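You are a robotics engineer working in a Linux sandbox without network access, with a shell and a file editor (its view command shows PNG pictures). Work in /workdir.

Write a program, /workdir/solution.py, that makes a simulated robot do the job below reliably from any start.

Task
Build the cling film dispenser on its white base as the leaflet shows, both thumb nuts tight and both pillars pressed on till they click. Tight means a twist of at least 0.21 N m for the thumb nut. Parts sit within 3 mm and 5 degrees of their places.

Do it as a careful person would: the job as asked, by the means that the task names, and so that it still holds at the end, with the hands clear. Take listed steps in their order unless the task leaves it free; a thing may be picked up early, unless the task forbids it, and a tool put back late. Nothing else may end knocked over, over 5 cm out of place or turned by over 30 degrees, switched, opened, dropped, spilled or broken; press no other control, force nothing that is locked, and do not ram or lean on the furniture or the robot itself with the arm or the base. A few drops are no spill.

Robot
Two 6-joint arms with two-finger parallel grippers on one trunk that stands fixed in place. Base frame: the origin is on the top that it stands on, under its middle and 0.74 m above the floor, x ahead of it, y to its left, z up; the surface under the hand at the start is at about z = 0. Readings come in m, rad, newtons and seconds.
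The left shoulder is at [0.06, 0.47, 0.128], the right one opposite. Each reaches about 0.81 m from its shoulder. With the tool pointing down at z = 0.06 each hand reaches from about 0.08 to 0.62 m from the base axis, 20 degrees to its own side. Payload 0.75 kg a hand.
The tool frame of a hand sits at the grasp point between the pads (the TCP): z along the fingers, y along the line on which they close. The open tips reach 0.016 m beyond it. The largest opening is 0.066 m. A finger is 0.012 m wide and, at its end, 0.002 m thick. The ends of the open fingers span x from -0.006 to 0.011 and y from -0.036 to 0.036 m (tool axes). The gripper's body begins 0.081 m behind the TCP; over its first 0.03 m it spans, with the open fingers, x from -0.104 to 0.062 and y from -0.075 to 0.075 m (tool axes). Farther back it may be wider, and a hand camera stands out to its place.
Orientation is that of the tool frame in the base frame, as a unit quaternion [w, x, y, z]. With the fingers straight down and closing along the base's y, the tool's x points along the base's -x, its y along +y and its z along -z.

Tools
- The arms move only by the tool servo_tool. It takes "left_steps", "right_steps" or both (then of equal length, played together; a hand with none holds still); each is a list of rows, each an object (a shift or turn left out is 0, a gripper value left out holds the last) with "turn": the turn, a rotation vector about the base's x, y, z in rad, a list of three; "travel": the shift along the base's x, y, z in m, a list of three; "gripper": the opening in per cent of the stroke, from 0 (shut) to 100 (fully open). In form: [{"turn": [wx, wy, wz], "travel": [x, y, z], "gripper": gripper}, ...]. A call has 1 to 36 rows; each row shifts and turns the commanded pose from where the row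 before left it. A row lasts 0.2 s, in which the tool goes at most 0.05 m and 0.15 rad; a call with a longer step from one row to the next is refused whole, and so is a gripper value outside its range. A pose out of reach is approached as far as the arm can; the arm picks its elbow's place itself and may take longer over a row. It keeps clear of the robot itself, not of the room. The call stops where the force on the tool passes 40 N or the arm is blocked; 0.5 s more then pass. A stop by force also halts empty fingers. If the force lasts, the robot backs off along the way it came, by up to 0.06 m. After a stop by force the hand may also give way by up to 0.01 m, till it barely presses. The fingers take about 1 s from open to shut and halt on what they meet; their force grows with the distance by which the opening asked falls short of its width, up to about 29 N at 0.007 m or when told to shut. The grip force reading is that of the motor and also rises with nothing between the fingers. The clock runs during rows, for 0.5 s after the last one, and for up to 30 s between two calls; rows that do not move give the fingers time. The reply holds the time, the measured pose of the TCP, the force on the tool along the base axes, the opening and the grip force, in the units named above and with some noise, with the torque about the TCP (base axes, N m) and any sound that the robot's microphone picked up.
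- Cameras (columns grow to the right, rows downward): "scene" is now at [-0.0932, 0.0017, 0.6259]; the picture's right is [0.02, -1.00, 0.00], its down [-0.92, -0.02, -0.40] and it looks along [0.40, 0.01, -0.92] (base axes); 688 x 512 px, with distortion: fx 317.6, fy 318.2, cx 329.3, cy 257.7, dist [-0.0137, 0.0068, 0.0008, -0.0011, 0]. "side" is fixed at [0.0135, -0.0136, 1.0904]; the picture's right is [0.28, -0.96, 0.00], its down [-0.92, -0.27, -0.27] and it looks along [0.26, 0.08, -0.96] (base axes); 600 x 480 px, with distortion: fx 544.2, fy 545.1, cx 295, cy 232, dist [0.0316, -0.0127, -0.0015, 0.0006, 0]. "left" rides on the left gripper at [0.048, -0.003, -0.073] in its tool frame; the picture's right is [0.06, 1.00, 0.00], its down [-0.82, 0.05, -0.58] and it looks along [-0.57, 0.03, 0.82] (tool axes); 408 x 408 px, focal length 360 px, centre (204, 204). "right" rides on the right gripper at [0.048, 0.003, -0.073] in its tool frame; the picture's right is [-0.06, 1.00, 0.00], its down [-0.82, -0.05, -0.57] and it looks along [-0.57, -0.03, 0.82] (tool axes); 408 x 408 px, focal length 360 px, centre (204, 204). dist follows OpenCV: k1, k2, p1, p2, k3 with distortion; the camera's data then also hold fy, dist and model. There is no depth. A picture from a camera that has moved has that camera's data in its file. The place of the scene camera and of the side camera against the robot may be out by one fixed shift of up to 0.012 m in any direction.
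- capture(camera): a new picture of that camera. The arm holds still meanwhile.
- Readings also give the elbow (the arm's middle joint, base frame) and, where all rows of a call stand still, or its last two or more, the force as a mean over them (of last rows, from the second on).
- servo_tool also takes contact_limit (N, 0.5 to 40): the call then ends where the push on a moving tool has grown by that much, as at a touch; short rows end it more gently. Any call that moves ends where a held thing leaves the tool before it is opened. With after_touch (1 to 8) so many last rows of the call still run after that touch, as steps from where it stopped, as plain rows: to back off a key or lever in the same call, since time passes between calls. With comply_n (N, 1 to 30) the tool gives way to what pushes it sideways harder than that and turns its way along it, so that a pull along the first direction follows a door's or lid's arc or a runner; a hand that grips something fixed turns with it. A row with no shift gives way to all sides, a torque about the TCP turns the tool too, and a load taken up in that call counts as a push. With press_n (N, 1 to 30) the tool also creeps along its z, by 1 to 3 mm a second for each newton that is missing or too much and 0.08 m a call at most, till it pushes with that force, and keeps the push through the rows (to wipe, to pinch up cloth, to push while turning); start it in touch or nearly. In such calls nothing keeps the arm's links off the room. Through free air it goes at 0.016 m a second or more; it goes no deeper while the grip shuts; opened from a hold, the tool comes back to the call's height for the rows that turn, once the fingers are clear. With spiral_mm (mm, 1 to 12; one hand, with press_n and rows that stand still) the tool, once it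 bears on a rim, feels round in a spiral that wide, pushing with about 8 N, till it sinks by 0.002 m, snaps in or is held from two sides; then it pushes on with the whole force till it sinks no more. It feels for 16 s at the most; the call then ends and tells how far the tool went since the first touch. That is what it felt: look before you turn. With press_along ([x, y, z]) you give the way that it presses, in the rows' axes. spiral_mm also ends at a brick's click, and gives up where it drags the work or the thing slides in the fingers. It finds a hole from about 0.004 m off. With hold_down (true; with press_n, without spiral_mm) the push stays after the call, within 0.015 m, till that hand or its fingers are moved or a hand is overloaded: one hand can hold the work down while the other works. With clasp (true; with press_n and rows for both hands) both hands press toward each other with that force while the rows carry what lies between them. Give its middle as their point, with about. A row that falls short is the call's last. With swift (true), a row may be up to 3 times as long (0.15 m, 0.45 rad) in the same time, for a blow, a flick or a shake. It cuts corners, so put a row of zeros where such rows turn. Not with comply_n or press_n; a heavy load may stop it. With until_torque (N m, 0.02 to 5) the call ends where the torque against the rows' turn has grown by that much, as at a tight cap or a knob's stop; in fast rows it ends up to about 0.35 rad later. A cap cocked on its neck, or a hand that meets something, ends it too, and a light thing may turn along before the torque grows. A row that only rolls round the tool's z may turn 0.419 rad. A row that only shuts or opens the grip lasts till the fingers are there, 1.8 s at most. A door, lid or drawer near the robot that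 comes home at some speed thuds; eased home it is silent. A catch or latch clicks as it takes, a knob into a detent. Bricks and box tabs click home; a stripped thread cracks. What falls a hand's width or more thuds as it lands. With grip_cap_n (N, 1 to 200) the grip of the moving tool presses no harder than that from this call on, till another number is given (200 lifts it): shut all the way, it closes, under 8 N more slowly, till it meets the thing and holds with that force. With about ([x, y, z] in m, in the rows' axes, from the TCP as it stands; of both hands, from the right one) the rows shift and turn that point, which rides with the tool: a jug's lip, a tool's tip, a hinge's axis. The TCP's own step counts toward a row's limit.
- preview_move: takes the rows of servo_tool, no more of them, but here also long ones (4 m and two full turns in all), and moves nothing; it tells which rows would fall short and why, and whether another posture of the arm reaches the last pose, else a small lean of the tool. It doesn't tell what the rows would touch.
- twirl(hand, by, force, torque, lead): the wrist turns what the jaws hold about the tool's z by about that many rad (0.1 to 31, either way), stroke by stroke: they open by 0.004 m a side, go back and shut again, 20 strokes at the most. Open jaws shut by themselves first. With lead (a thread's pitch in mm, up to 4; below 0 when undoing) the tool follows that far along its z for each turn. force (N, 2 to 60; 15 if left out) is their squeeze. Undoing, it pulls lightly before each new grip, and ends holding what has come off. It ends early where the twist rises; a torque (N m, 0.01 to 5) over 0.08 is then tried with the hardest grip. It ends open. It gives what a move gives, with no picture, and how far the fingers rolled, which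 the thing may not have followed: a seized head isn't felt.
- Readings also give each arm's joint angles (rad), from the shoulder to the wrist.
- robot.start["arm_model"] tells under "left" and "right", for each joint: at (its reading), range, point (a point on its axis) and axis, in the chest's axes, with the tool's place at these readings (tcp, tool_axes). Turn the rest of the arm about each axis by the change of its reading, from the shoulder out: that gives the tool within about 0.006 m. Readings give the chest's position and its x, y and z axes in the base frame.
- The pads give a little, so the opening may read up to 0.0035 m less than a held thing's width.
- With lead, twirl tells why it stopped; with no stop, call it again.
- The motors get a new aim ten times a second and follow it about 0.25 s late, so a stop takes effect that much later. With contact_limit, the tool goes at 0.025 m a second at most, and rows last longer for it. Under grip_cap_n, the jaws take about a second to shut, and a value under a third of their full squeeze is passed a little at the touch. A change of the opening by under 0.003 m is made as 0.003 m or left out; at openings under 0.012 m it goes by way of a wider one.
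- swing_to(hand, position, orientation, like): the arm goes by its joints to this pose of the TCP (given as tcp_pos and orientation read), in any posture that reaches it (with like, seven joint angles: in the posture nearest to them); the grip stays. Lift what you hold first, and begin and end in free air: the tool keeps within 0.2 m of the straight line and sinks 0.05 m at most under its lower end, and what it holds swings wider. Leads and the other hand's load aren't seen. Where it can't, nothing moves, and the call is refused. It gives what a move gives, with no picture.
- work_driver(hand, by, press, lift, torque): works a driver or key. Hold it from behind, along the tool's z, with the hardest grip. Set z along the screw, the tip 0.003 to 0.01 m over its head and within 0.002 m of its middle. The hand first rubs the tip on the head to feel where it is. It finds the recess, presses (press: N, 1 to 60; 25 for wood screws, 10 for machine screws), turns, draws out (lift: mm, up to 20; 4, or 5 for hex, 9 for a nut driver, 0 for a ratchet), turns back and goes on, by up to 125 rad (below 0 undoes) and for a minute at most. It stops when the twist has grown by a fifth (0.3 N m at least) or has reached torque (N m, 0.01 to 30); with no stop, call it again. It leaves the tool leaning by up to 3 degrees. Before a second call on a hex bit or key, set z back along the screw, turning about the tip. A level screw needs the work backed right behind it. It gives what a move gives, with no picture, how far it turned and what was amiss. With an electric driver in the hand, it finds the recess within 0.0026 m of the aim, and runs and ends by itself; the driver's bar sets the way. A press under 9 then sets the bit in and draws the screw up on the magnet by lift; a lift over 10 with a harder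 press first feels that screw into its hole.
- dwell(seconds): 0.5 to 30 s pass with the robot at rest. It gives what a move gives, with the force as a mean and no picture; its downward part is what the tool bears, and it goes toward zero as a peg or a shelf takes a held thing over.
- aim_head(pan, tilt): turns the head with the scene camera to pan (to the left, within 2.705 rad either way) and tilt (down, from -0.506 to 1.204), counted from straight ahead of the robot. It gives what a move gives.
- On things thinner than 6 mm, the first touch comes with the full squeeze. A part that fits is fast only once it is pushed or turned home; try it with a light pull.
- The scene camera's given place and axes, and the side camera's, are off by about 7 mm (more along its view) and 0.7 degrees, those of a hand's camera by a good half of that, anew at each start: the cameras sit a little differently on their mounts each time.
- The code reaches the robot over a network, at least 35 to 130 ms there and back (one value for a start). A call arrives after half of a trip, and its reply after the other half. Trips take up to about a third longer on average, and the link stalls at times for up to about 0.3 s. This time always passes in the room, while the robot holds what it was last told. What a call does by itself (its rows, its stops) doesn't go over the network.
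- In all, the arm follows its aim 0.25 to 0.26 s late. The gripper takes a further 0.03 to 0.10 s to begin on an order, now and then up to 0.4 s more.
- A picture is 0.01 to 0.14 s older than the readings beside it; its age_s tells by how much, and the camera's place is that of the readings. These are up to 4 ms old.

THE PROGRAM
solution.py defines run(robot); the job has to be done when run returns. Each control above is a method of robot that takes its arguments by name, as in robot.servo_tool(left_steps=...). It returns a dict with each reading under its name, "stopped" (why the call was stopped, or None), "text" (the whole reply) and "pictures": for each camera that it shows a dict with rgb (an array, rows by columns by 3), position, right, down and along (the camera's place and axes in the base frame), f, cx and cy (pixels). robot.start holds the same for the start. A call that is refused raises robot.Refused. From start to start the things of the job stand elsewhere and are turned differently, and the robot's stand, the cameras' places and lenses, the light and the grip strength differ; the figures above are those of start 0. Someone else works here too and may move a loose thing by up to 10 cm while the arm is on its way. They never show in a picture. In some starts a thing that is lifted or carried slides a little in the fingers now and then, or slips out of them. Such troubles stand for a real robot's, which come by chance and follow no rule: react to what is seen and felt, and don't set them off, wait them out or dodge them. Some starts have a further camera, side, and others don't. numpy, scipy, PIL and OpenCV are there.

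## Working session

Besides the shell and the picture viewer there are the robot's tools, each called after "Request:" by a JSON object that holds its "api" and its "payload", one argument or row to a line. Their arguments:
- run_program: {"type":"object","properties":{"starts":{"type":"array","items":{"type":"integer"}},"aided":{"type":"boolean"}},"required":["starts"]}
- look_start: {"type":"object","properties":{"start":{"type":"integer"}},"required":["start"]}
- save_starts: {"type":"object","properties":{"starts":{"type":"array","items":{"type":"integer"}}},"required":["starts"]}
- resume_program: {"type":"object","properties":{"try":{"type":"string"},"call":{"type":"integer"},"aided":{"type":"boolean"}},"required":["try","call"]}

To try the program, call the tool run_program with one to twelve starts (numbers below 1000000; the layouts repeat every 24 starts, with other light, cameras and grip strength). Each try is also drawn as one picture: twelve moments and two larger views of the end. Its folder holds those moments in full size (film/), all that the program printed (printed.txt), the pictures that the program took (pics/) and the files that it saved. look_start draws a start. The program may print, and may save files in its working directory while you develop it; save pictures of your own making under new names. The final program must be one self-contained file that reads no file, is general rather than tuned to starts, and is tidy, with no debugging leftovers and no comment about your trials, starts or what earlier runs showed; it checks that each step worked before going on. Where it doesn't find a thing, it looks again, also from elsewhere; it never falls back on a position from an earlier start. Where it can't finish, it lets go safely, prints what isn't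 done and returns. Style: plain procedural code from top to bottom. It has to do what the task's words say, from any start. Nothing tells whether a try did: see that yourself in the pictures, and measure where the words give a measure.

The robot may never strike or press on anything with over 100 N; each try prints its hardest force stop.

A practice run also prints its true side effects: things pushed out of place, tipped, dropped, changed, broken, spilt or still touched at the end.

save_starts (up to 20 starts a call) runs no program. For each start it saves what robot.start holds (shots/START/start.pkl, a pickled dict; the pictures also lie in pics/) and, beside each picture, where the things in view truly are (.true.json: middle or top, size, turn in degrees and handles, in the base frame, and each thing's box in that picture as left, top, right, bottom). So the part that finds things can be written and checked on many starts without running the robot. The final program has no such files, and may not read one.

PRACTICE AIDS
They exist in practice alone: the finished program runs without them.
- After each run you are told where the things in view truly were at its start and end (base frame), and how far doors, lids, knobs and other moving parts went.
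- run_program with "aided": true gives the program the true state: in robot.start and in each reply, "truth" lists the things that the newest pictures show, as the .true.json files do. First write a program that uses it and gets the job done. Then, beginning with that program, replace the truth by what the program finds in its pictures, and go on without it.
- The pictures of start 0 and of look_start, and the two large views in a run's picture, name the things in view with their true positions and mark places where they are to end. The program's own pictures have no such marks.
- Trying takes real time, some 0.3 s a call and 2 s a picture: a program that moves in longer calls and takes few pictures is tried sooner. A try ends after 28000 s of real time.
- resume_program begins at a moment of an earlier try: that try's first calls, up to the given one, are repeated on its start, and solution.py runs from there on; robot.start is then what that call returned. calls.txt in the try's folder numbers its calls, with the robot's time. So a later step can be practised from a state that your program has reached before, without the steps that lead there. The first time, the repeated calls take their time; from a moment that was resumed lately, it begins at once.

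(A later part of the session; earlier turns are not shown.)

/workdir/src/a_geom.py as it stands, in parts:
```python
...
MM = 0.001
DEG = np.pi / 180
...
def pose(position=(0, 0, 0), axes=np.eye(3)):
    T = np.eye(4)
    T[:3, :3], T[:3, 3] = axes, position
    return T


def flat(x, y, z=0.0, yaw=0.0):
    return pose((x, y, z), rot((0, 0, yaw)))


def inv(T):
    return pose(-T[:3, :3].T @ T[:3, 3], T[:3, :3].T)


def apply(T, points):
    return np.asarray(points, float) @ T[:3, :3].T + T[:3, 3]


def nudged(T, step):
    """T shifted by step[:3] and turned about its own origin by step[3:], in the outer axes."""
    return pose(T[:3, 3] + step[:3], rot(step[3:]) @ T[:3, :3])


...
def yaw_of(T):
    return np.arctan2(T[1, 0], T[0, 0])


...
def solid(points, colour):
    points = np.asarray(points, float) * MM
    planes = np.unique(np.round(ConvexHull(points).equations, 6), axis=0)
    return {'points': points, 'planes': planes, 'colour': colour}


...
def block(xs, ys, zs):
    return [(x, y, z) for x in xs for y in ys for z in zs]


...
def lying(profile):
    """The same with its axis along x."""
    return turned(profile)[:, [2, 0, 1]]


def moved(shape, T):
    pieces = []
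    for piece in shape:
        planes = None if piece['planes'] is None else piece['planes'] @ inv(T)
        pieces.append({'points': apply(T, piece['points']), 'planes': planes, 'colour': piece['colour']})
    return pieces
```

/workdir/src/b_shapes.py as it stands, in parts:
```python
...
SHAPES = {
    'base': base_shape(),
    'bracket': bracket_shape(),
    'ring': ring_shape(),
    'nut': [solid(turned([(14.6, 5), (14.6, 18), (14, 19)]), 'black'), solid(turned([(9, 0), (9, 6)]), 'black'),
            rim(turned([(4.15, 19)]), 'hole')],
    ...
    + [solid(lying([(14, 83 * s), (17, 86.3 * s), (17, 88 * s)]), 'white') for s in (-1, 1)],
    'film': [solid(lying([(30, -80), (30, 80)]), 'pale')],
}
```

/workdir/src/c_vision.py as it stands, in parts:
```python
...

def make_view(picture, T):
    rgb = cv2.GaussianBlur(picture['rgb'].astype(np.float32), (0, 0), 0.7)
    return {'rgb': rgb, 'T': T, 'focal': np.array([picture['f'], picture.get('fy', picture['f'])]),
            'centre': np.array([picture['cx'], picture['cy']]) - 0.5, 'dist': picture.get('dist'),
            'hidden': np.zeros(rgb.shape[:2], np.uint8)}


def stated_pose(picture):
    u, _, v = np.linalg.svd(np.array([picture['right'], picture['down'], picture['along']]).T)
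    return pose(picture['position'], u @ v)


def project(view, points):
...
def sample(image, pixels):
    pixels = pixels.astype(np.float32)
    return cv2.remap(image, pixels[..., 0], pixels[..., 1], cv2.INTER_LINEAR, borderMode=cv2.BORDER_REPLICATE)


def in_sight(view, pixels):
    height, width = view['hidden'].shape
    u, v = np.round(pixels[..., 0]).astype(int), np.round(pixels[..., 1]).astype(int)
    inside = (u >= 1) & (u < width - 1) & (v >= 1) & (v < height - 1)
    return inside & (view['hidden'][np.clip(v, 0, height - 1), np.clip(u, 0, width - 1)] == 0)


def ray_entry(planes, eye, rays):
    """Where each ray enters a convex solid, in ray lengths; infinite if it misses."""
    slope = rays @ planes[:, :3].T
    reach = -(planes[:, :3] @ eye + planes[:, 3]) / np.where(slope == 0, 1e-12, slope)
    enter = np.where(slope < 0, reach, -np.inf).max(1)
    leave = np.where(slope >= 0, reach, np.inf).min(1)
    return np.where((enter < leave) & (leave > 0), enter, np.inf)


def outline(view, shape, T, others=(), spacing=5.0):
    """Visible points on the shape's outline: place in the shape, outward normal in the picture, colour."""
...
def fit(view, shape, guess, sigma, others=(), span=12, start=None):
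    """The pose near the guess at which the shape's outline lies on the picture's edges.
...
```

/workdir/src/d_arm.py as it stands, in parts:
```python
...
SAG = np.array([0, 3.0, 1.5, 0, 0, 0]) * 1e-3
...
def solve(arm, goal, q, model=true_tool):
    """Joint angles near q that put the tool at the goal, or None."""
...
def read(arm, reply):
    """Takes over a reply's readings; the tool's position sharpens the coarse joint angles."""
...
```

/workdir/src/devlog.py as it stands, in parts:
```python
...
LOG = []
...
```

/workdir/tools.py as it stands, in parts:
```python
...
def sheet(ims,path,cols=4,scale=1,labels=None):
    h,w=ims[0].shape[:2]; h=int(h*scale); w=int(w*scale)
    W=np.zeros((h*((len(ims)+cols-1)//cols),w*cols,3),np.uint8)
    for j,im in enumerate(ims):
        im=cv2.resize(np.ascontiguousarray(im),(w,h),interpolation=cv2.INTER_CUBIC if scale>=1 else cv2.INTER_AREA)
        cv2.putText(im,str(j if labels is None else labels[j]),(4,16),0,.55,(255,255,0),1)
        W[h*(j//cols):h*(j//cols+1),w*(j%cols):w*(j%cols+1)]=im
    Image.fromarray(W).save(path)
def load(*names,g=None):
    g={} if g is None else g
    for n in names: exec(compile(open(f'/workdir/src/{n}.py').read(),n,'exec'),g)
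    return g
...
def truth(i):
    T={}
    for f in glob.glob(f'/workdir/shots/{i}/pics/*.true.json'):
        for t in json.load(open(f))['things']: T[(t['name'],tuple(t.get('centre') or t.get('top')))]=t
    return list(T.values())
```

```bash
cd /workdir
python - <<'EOF'
s=open('/workdir/src/c_vision.py').read()
old=s[s.index("def make_view"):s.index("def stated_pose")]
new='''def colour_mask(rgb, colour):
    """The pixels of that colour in a picture that is balanced on the base's white."""
    r, g, b = rgb[..., 0], rgb[..., 1], rgb[..., 2]
    total = r + g + b + 25
    if colour == 'green':
        return (g - (r + b) / 2) / total > 0.065
    if colour == 'orange':
        return ((r - g) / total > 0.125) & ((g - b) / total > 0.06)
    if colour == 'red':
        return ((r - g) / total > 0.11) & ((g - b) / total < 0.06)
    if colour == 'black':
        return (b < 90) & (np.abs(b - r) < 22) & (g - r < 16)
    return (np.minimum(r, b) > 115) & (np.abs(b - r) / total < 0.06)


def make_view(picture, T, balance=1.0):
    rgb = cv2.GaussianBlur(picture['rgb'].astype(np.float32), (0, 0), 0.7) * np.float32(balance)
    return {'rgb': rgb, 'T': T, 'focal': np.array([picture['f'], picture.get('fy', picture['f'])]),
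            'centre': np.array([picture['cx'], picture['cy']]) - 0.5, 'dist': picture.get('dist'),
            'hidden': np.zeros(rgb.shape[:2], np.uint8)}


'''
s=s.replace(old,new)
s=s.replace('''def ray_entry(''','''def silhouette(view, pieces, grow=0):
    image = np.zeros_like(view['hidden'])
    for piece in pieces:
        if piece['planes'] is not None:
            corners = np.clip(project(view, piece['points']), -4000, 4000)
            cv2.fillConvexPoly(image, cv2.convexHull(np.round(corners * 8).astype(np.int32)), 1, shift=3)
    return cv2.dilate(image, np.ones((2 * grow + 1,) * 2, np.uint8))


def ray_entry(''')
s+='''

def search(view, shape, rests, inside, around, spots):
    """Slides the shape's silhouette over a colour map near each spot, in each pose it can rest in.

    Gives the best pose and its score: the share filled, less a part of what spills over the outline."""
    def stamp(T):
        body = silhouette(view, moved(shape, T))
        border = cv2.dilate(body, np.ones((7, 7), np.uint8)) - cv2.dilate(body, np.ones((3, 3), np.uint8))
        return body / np.float32(body.sum() + 1), 0.6 * border / np.float32(border.sum() + 1)

    def slide(T, reach):
        body, border = stamp(T)
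        x, y, w, h = cv2.boundingRect((body + border > 0).astype(np.uint8))
        if w < 8:
            return -1.0, T
        window, core = np.s_[y:y + h + 2 * reach, x:x + w + 2 * reach], np.s_[y:y + h, x:x + w]
        score = (cv2.matchTemplate(padded[reach][0][window], body[core], cv2.TM_CCORR)
                 - cv2.matchTemplate(padded[reach][1][window], border[core], cv2.TM_CCORR))
        _, best, _, at = cv2.minMaxLoc(score)
        here = project(view, T[:3, 3])
        slopes = (project(view, T[:3, 3] + MM * np.eye(3)[:2]) - here).T / MM
        return best, nudged(T, np.r_[np.linalg.solve(slopes, np.subtract(at, reach)), np.zeros(4)])

    padded = {reach: (np.pad(inside, reach), np.pad(around, reach)) for reach in (6, 32)}
    tries = [(0.0, rests[0])]
    for spot in spots:
        u, v = np.round(project(view, np.r_[spot, rests[0][2, 3]])).astype(int)
        if u > -20 and v > -20 and (around[max(v - 32, 0):v + 32, max(u - 32, 0):u + 32] > 0).sum() > 25:
            tries += [slide(pose((*spot, 0)) @ rest, 32) for rest in rests]
    tries.sort(key=lambda entry: -entry[0])
    return max((slide(slide(T, 6)[1], 6) for _, T in tries[:8]), key=lambda entry: entry[0])
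'''
open('/workdir/src/c_vision.py','w').write(s)
s=open('/workdir/src/b_shapes.py').read()
s=s.replace("""    'film': [solid(lying([(30, -80), (30, 80)]), 'pale')],
}""","""    'film': [solid(lying([(30, -80), (30, 80)]), 'pale')],
    'leaflet': [solid(block((0, 4), (-210, 210), (0,)) + block((130, 134), (-210, 210), (265,)), 'pale')],
}""")
open('/workdir/src/b_shapes.py','w').write(s)
EOF
cat > src/e_scene.py <<'EOF'


# ---------------------------------------------------------------- finding things with the scene camera

BASE_TOP = 10 * MM
COUNTS = {'ring': 1, 'bracket': 2, 'pillar': 2, 'nut': 2, 'rod': 2, 'film': 1, 'roller': 2}
REST_HEIGHT = {'ring': 14, 'bracket': 0, 'pillar': 0, 'nut': 0, 'rod': 26, 'film': 37, 'roller': 26}
REST_YAWS = {'bracket': range(0, 360, 12), 'pillar': [0], 'nut': [0], 'rod': range(0, 180, 5)}
TABLE_SPOTS = [(x, y) for x in np.arange(0.04, 0.62, 0.08) for y in np.arange(-0.6, 0.61, 0.08)]


def solids(things):
    return [piece for thing in things for piece in moved(SHAPES[thing['kind']], thing['T'])]


def white_balance(view, base):
    """The factors that make the base's face a neutral grey of 200."""
    face = np.array(block(np.linspace(-0.11, 0.11, 15), np.linspace(-0.15, 0.15, 21), [0]))
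    pixels = project(view, apply(base, face))
    pixels = pixels[in_sight(view, pixels)]
    return 200 / np.percentile(sample(view['rgb'], pixels[None])[0], 70, axis=0)


def find_base(picture):
    """The base's pose, and the scene camera's error and white balance as the base shows them; or None."""
    stated = stated_pose(picture)
    view = make_view(picture, stated)
    red, blue = view['rgb'][..., 0], view['rgb'][..., 2]
    pale = ((red > 0.85 * blue) & (red > 0.6 * np.percentile(red, 98))).astype(np.float32)
    rests = [flat(0, 0, BASE_TOP, yaw * DEG) for yaw in range(-18, 19, 6)]
    score, guess = search(view, SHAPES['base'][:1], rests, pale, pale, [s for s in TABLE_SPOTS if s[0] < 0.4])
    T, share, _ = fit(view, SHAPES['base'], guess, [0.02, 0.02, 0.015, 0.015, 0.015, 0.1], span=10)
    if score < 0.6 or share < 0.6:
        return None
    base = flat(*T[:2, 3], BASE_TOP, yaw_of(T))
    return base, inv(stated) @ base @ inv(T) @ stated, white_balance(view, T)


def find_leaflet(view, base):
    pale = colour_mask(view['rgb'], 'pale').astype(np.float32) * (1 - silhouette(view, moved(SHAPES['base'], base)))
    guesses = [flat(base[0, 3] + 0.16, base[1, 3] + y) for y in np.arange(-0.24, 0.2, 0.03)]
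    fits = [fit(view, SHAPES['leaflet'], guess, [0.02, 0.03, 1e-3, 1e-3, 0.02, 0.1], span=14) for guess in guesses]
    return max(fits, key=lambda entry: entry[1])[0]


def find_things(view, kind, count, known):
    """Up to so many things of a kind that lie loose, apart from the known ones."""
    shape, found = SHAPES[kind], []
    colour = shape[0]['colour']
    mask = colour_mask(view['rgb'], colour).astype(np.float32)
    rests = [flat(0, 0, REST_HEIGHT[kind] * MM, yaw * DEG) for yaw in REST_YAWS.get(kind, range(0, 180, 10))]
    while len(found) < count:
        alike = [thing for thing in known + found if thing['kind'] != 'base' or colour in ('pale', 'white')]
        taken = silhouette(view, solids(alike), grow=1)
        score, guess = search(view, shape, rests, mask * (1 - 0.75 * taken), mask * (1 - taken), TABLE_SPOTS)
        LOG.append(('search', kind, score))  # DEV
        if score < 0.42:
            break
        T = fit(view, shape, guess, [0.005, 0.005, 1e-3, 1e-3, 1e-3, 0.1], solids(known + found), span=5)[0]
        found.append({'kind': kind, 'T': T})
    return found
EOF
cat > an13.py <<'EOF'
from tools import *
import time
V=load('a_geom','b_shapes','c_vision','d_arm','e_scene',g={'LOG':[]}); globals().update(V)
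np.set_printoptions(linewidth=220,suppress=True,precision=0)
NM={'side bracket':'bracket','cup ring':'ring','thumb nut':'nut','guide rod':'rod','narrow film roll':'film'}
ims=[]
for i in map(int,sys.argv[1:]):
    st=pickle.load(open(f'shots/{i}/start.pkl','rb')); p=st['pictures']['scene']; t0=time.time()
    r=find_base(p)
    if r is None: print(i,'no base'); continue
    B,E,W=r; v=make_view(p,stated_pose(p)@E,W); Lf=find_leaflet(v,B); known=[{'kind':'base','T':B},{'kind':'leaflet','T':Lf}]; LOG.clear(); o=''
    tr=truth(i); lf=[t for t in tr if t['name']=='leaflet']
    for k,n in COUNTS.items():
        f=find_things(v,k,n,known); known+=f
        for x in f:
            c=apply(x['T'],(0,.03,0) if k=='bracket' else (0,0,0)); d=min([np.hypot(*(c[:2]-t['centre'][:2])) for t in tr if NM.get(t['name'],t['name'])==k]+[.999])
            o+=' %s %d'%(k[:3],d*1000)
    print(i,B[:2,3]*1000,'leaf',(Lf[:2,3]-lf[0]['centre'][:2])*1000 if lf else '',o,np.array([l[2] for l in LOG])*100,'%.1fs'%(time.time()-t0))
    im=np.clip(v['rgb'],0,255).astype(np.uint8)
    for x in known: cv2.drawContours(im,cv2.findContours(silhouette(v,solids([x])),cv2.RETR_LIST,cv2.CHAIN_APPROX_NONE)[0],-1,(255,0,255),1)
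    ims.append(im[:400])
sheet(ims[:6],'v/a.png',cols=2)
EOF
python an13.py $(seq 0 23)
```

```text
Traceback (most recent call last):
  File "/workdir/an13.py", line 9, in <module>
    r=find_base(p)
  File "e_scene", line 31, in find_base
  File "c_vision", line 211, in search
  File "c_vision", line 200, in slide
cv2.error: OpenCV(4.12.0) /io/opencv/modules/imgproc/src/templmatch.cpp:1168: error: (-215:Assertion failed) (depth == CV_8U || depth == CV_32F) && type == _templ.type() && _img.dims() <= 2 in function 'matchTemplate'
```

```bash
cd /workdir && python - <<'EOF'
s=open('/workdir/src/c_vision.py').read()
s=s.replace("return body / np.float32(body.sum() + 1), 0.6 * border / np.float32(border.sum() + 1)","return np.float32(body / (body.sum() + 1)), np.float32(0.6 * border / (border.sum() + 1))")
s=s.replace("padded = {reach: (np.pad(inside, reach), np.pad(around, reach)) for reach in (6, 32)}","padded = {reach: [np.pad(np.float32(image), reach) for image in (inside, around)] for reach in (6, 32)}")
open('/workdir/src/c_vision.py','w').write(s)
EOF
python an13.py $(seq 0 11) > v/o1.txt & python an13.py $(seq 12 23) > v/o2.txt; wait; cat v/o1.txt v/o2.txt
```

```text
0 [316.  89.] leaf [-87.  -8.]  rin 10 bra 11 bra 11 pil 12 pil 11 nut 488 nut 10 rod 11 rod 12 fil 9 rol 12 rol 12 [94. 88. 79. 65. 60. 79. 71. 85. 81. 80. 87. 87.] 10.9s
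1 [298. -46.] leaf [-105.   -1.]  rin 15 bra 14 bra 14 pil 14 pil 13 nut 14 nut 15 rod 10 rod 15 fil 13 rol 13 rol 11 [90. 77. 87. 64. 63. 78. 75. 79. 76. 86. 82. 82.] 11.6s
2 [315.  44.] leaf [-87.  -2.]  rin 9 bra 8 bra 9 pil 9 pil 9 nut 8 nut 876 rod 7 rod 6 fil 6 rol 5 rol 5 [88. 91. 86. 58. 52. 86. 73. 86. 83. 72. 81. 79.] 10.4s
3 [304.  47.] leaf [-98.  -7.]  rin 7 bra 6 bra 7 pil 6 pil 6 nut 7 nut 598 rod 7 rod 6 fil 423 rol 5 rol 6 [93. 90. 89. 59. 58. 82. 77. 81. 76. 75. 80. 79.] 11.6s
4 [314.  41.] leaf [-88. -12.]  rin 10 bra 9 pil 10 pil 11 nut 9 nut 726 rod 11 rod 4 fil 6 rol 8 rol 7 [68. 89. 40. 60. 56. 75. 73. 84. 83. 78. 75. 74.] 10.0s
5 [301.  60.] leaf [-103.    9.]  rin 19 bra 16 pil 16 pil 15 nut 17 nut 17 rod 13 rod 10 fil 21 rol 12 rol 12 [85. 90.  0. 68. 67. 82. 80. 83. 77. 80. 84. 84.] 9.4s
6 [315. -51.] leaf [-89.  -6.]  rin 1 bra 1 bra 2 pil 1 pil 2 nut 1 nut 416 rod 7 rod 11 fil 10 rol 7 rol 9 [93. 96. 89. 58. 54. 77. 73. 88. 86. 84. 90. 89.] 10.5s
7 [306.  46.] leaf [-96.  -3.]  rin 6 bra 5 bra 7 pil 5 pil 4 nut 5 nut 6 rod 6 rod 6 fil 24 rol 4 rol 3 [94. 96. 90. 64. 64. 90. 85. 81. 83. 76. 82. 82.] 9.8s
8 [308.  49.] leaf [-95.  -0.]  rin 4 bra 3 bra 3 pil 4 pil 3 nut 3 nut 712 rod 4 rod 2 fil 4 rol 0 rol 0 [91. 92. 90. 63. 56. 83. 72. 79. 77. 69. 83. 82.] 10.1s
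9 [311.  49.] leaf [-92.   0.]  rin 4 bra 1 bra 3 pil 2 pil 2 nut 2 nut 2 rod 1 rod 2 fil 3 rol 2 rol 2 [93. 82. 72. 66. 58. 84. 80. 83. 82. 82. 86. 85.] 9.3s
10 [316.  96.] leaf   rin 6 bra 8 bra 6 pil 6 pil 6 nut 6 nut 5 rod 6 rod 6 fil 6 rol 5 rol 5 [89. 91. 90. 67. 62. 89. 87. 86. 78. 77. 81. 81.] 9.6s
11 [305.  57.] leaf [-97.  11.]  rin 7 bra 8 bra 6 pil 6 pil 7 nut 7 nut 7 rod 15 rod 9 fil 337 rol 11 rol 12 [87. 90. 85. 57. 54. 74. 74. 83. 77. 69. 86. 83.] 9.5s
12 [311.  -6.] leaf [-92.  -1.]  rin 5 bra 6 bra 7 pil 6 pil 6 nut 5 nut 5 rod 6 rod 2 fil 2 rol 5 rol 5 [90. 87. 88. 59. 58. 77. 75. 83. 78. 83. 85. 83.] 10.6s
13 [322.  56.] leaf [-80.   5.]  rin 11 bra 11 bra 11 pil 13 pil 13 nut 12 nut 11 rod 21 rod 15 fil 26 rol 15 rol 16 [93. 88. 88. 62. 61. 78. 75. 79. 79. 77. 78. 78.] 9.9s
14 [308.  39.] leaf [-95. -10.]  rin 13 bra 12 bra 15 pil 12 pil 10 nut 9 nut 11 rod 9 rod 6 fil 3 rol 10 rol 10 [91. 86. 85. 74. 49. 76. 74. 85. 84. 67. 78. 75.] 9.3s
15 [319.  52.] leaf [-83.   7.]  rin 6 bra 8 bra 7 pil 7 pil 8 nut 7 nut 7 rod 12 rod 12 fil 15 rol 10 rol 12 [88. 95. 85. 60. 55. 82. 77. 84. 81. 77. 83. 82.] 10.2s
16 [309. -56.] leaf [-94. -10.]  rin 7 bra 8 bra 9 pil 5 pil 6 nut 5 nut 638 rod 6 rod 7 fil 1 rol 5 rol 4 [88. 95. 90. 59. 56. 73. 73. 89. 89. 83. 77. 76.] 11.2s
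17 [306. -47.] leaf [-98.  -2.]  rin 10 bra 8 bra 8 pil 6 pil 8 nut 7 nut 8 rod 9 rod 4 fil 1 rol 5 rol 5 [88. 93. 88. 60. 58. 74. 75. 87. 87. 86. 87. 87.] 10.8s
18 [312. -61.] leaf [-90. -12.]  rin 12 bra 10 bra 9 pil 12 pil 13 nut 645 nut 538 rod 14 rod 11 fil 8 rol 10 rol 11 [92. 80. 88. 57. 55. 75. 74. 88. 86. 84. 87. 87.] 11.1s
19 [310.  45.] leaf [-93. -10.]  rin 5 bra 5 bra 6 pil 4 pil 4 nut 4 nut 4 rod 3 rod 4 fil 2 rol 4 rol 3 [75. 93. 78. 70. 67. 88. 86. 81. 73. 81. 85. 81.] 11.1s
20 [308. 105.] leaf [-95.   3.]  rin 4 bra 5 bra 5 pil 4 pil 4 nut 3 nut 725 rod 11 rod 8 fil 15 rol 8 rol 8 [93. 90. 87. 64. 59. 76. 69. 82. 77. 75. 83. 80.] 10.3s
21 [320.  50.] leaf [-83.   1.]  rin 8 bra 9 bra 9 pil 9 pil 9 nut 8 nut 8 rod 11 rod 11 fil 14 rol 10 rol 9 [89. 94. 93. 64. 60. 85. 78. 79. 80. 78. 80. 80.] 10.5s
22 [306.  91.] leaf   rin 10 bra 9 bra 9 pil 10 pil 11 nut 11 nut 10 rod 13 rod 11 fil 11 rol 9 rol 11 [91. 93. 91. 65. 58. 88. 85. 85. 80. 75. 83. 82.] 10.1s
23 [315.  47.] leaf [-88.  -5.]  rin 5 bra 5 bra 6 pil 5 pil 5 nut 4 nut 5 rod 5 rod 5 fil 11 rol 5 rol 5 [93. 86. 92. 60. 59. 75. 71. 82. 82. 77. 74. 74.] 9.8s
```

```bash
cd /workdir && python - <<'EOF'
s=open('/workdir/src/c_vision.py').read()
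old=s[s.index("    def stamp(T):"):s.index("        _, best, _, at = cv2.minMaxLoc(score)")]
new='''    def slide(T, reach):
        pixels = project(view, apply(T, corners))
        x, y = np.clip(pixels.min(0) - 4, 0, 2000).astype(int)
        right, bottom = np.minimum(pixels.max(0) + 6, inside.shape[::-1]).astype(int)
        if min(right - x, bottom - y) < 12:
            return -1.0, T
        patch = dict(view, centre=view['centre'] - (x, y), hidden=view['hidden'][y:bottom, x:right])
        body = silhouette(patch, moved(shape, T))
        border = cv2.dilate(body, np.ones((7, 7), np.uint8)) - cv2.dilate(body, np.ones((3, 3), np.uint8))
        window = np.s_[y:bottom + 2 * reach, x:right + 2 * reach]
        filled, spilt = [cv2.matchTemplate(image[window], np.float32(stamp / (stamp.sum() + 1)), cv2.TM_CCORR)
                         for image, stamp in zip(padded[reach], (body, border))]
        score = filled - 0.6 * spilt
'''
s=s.replace(old,new)
s=s.replace("    padded = {reach","    corners = np.vstack([piece['points'] for piece in shape])\n    padded = {reach")
s=s.replace("return ((r - g) / total > 0.125) & ((g - b) / total > 0.06)","return ((r - g) / total > 0.115) & ((g - b) / total > 0.035)")
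s=s.replace("return ((r - g) / total > 0.11) & ((g - b) / total < 0.06)","return ((r - g) / total > 0.11) & ((g - b) / total < 0.05)")
open('/workdir/src/c_vision.py','w').write(s)
EOF
python an13.py 0 2 3 11 18 20
```

```text
0 [316.  89.] leaf [-87.  -8.]  rin 10 bra 11 bra 11 pil 12 pil 11 nut 488 nut 10 rod 13 rod 9 fil 9 rol 12 rol 12 [94. 88. 79. 72. 70. 79. 71. 83. 74. 80. 87. 87.] 7.1s
2 [315.  44.] leaf [-87.  -2.]  rin 9 bra 8 bra 9 pil 9 pil 9 nut 8 nut 876 rod 11 rod 6 fil 6 rol 5 rol 5 [88. 91. 86. 69. 65. 86. 73. 85. 82. 72. 81. 79.] 5.3s
3 [304.  47.] leaf [-98.  -7.]  rin 7 bra 6 bra 7 pil 6 pil 7 nut 7 nut 598 rod 7 rod 5 fil 423 rol 5 rol 6 [93. 90. 89. 71. 69. 82. 77. 80. 74. 75. 80. 79.] 7.3s
11 [305.  57.] leaf [-97.  11.]  rin 7 bra 8 bra 6 pil 6 pil 7 nut 7 nut 7 rod 10 rod 13 fil 337 rol 11 rol 12 [87. 90. 85. 70. 66. 74. 74. 82. 71. 69. 86. 83.] 5.8s
18 [312. -61.] leaf [-90. -12.]  rin 12 bra 10 bra 9 pil 13 pil 12 nut 645 nut 538 rod 13 rod 16 fil 8 rol 10 rol 11 [92. 80. 88. 67. 65. 75. 74. 88. 85. 84. 87. 87.] 5.8s
20 [308. 105.] leaf [-95.   3.]  rin 4 bra 5 bra 5 pil 4 pil 4 nut 3 nut 725 rod 11 rod 8 fil 15 rol 8 rol 8 [93. 90. 87. 71. 68. 76. 69. 81. 77. 75. 83. 80.] 6.4s
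```

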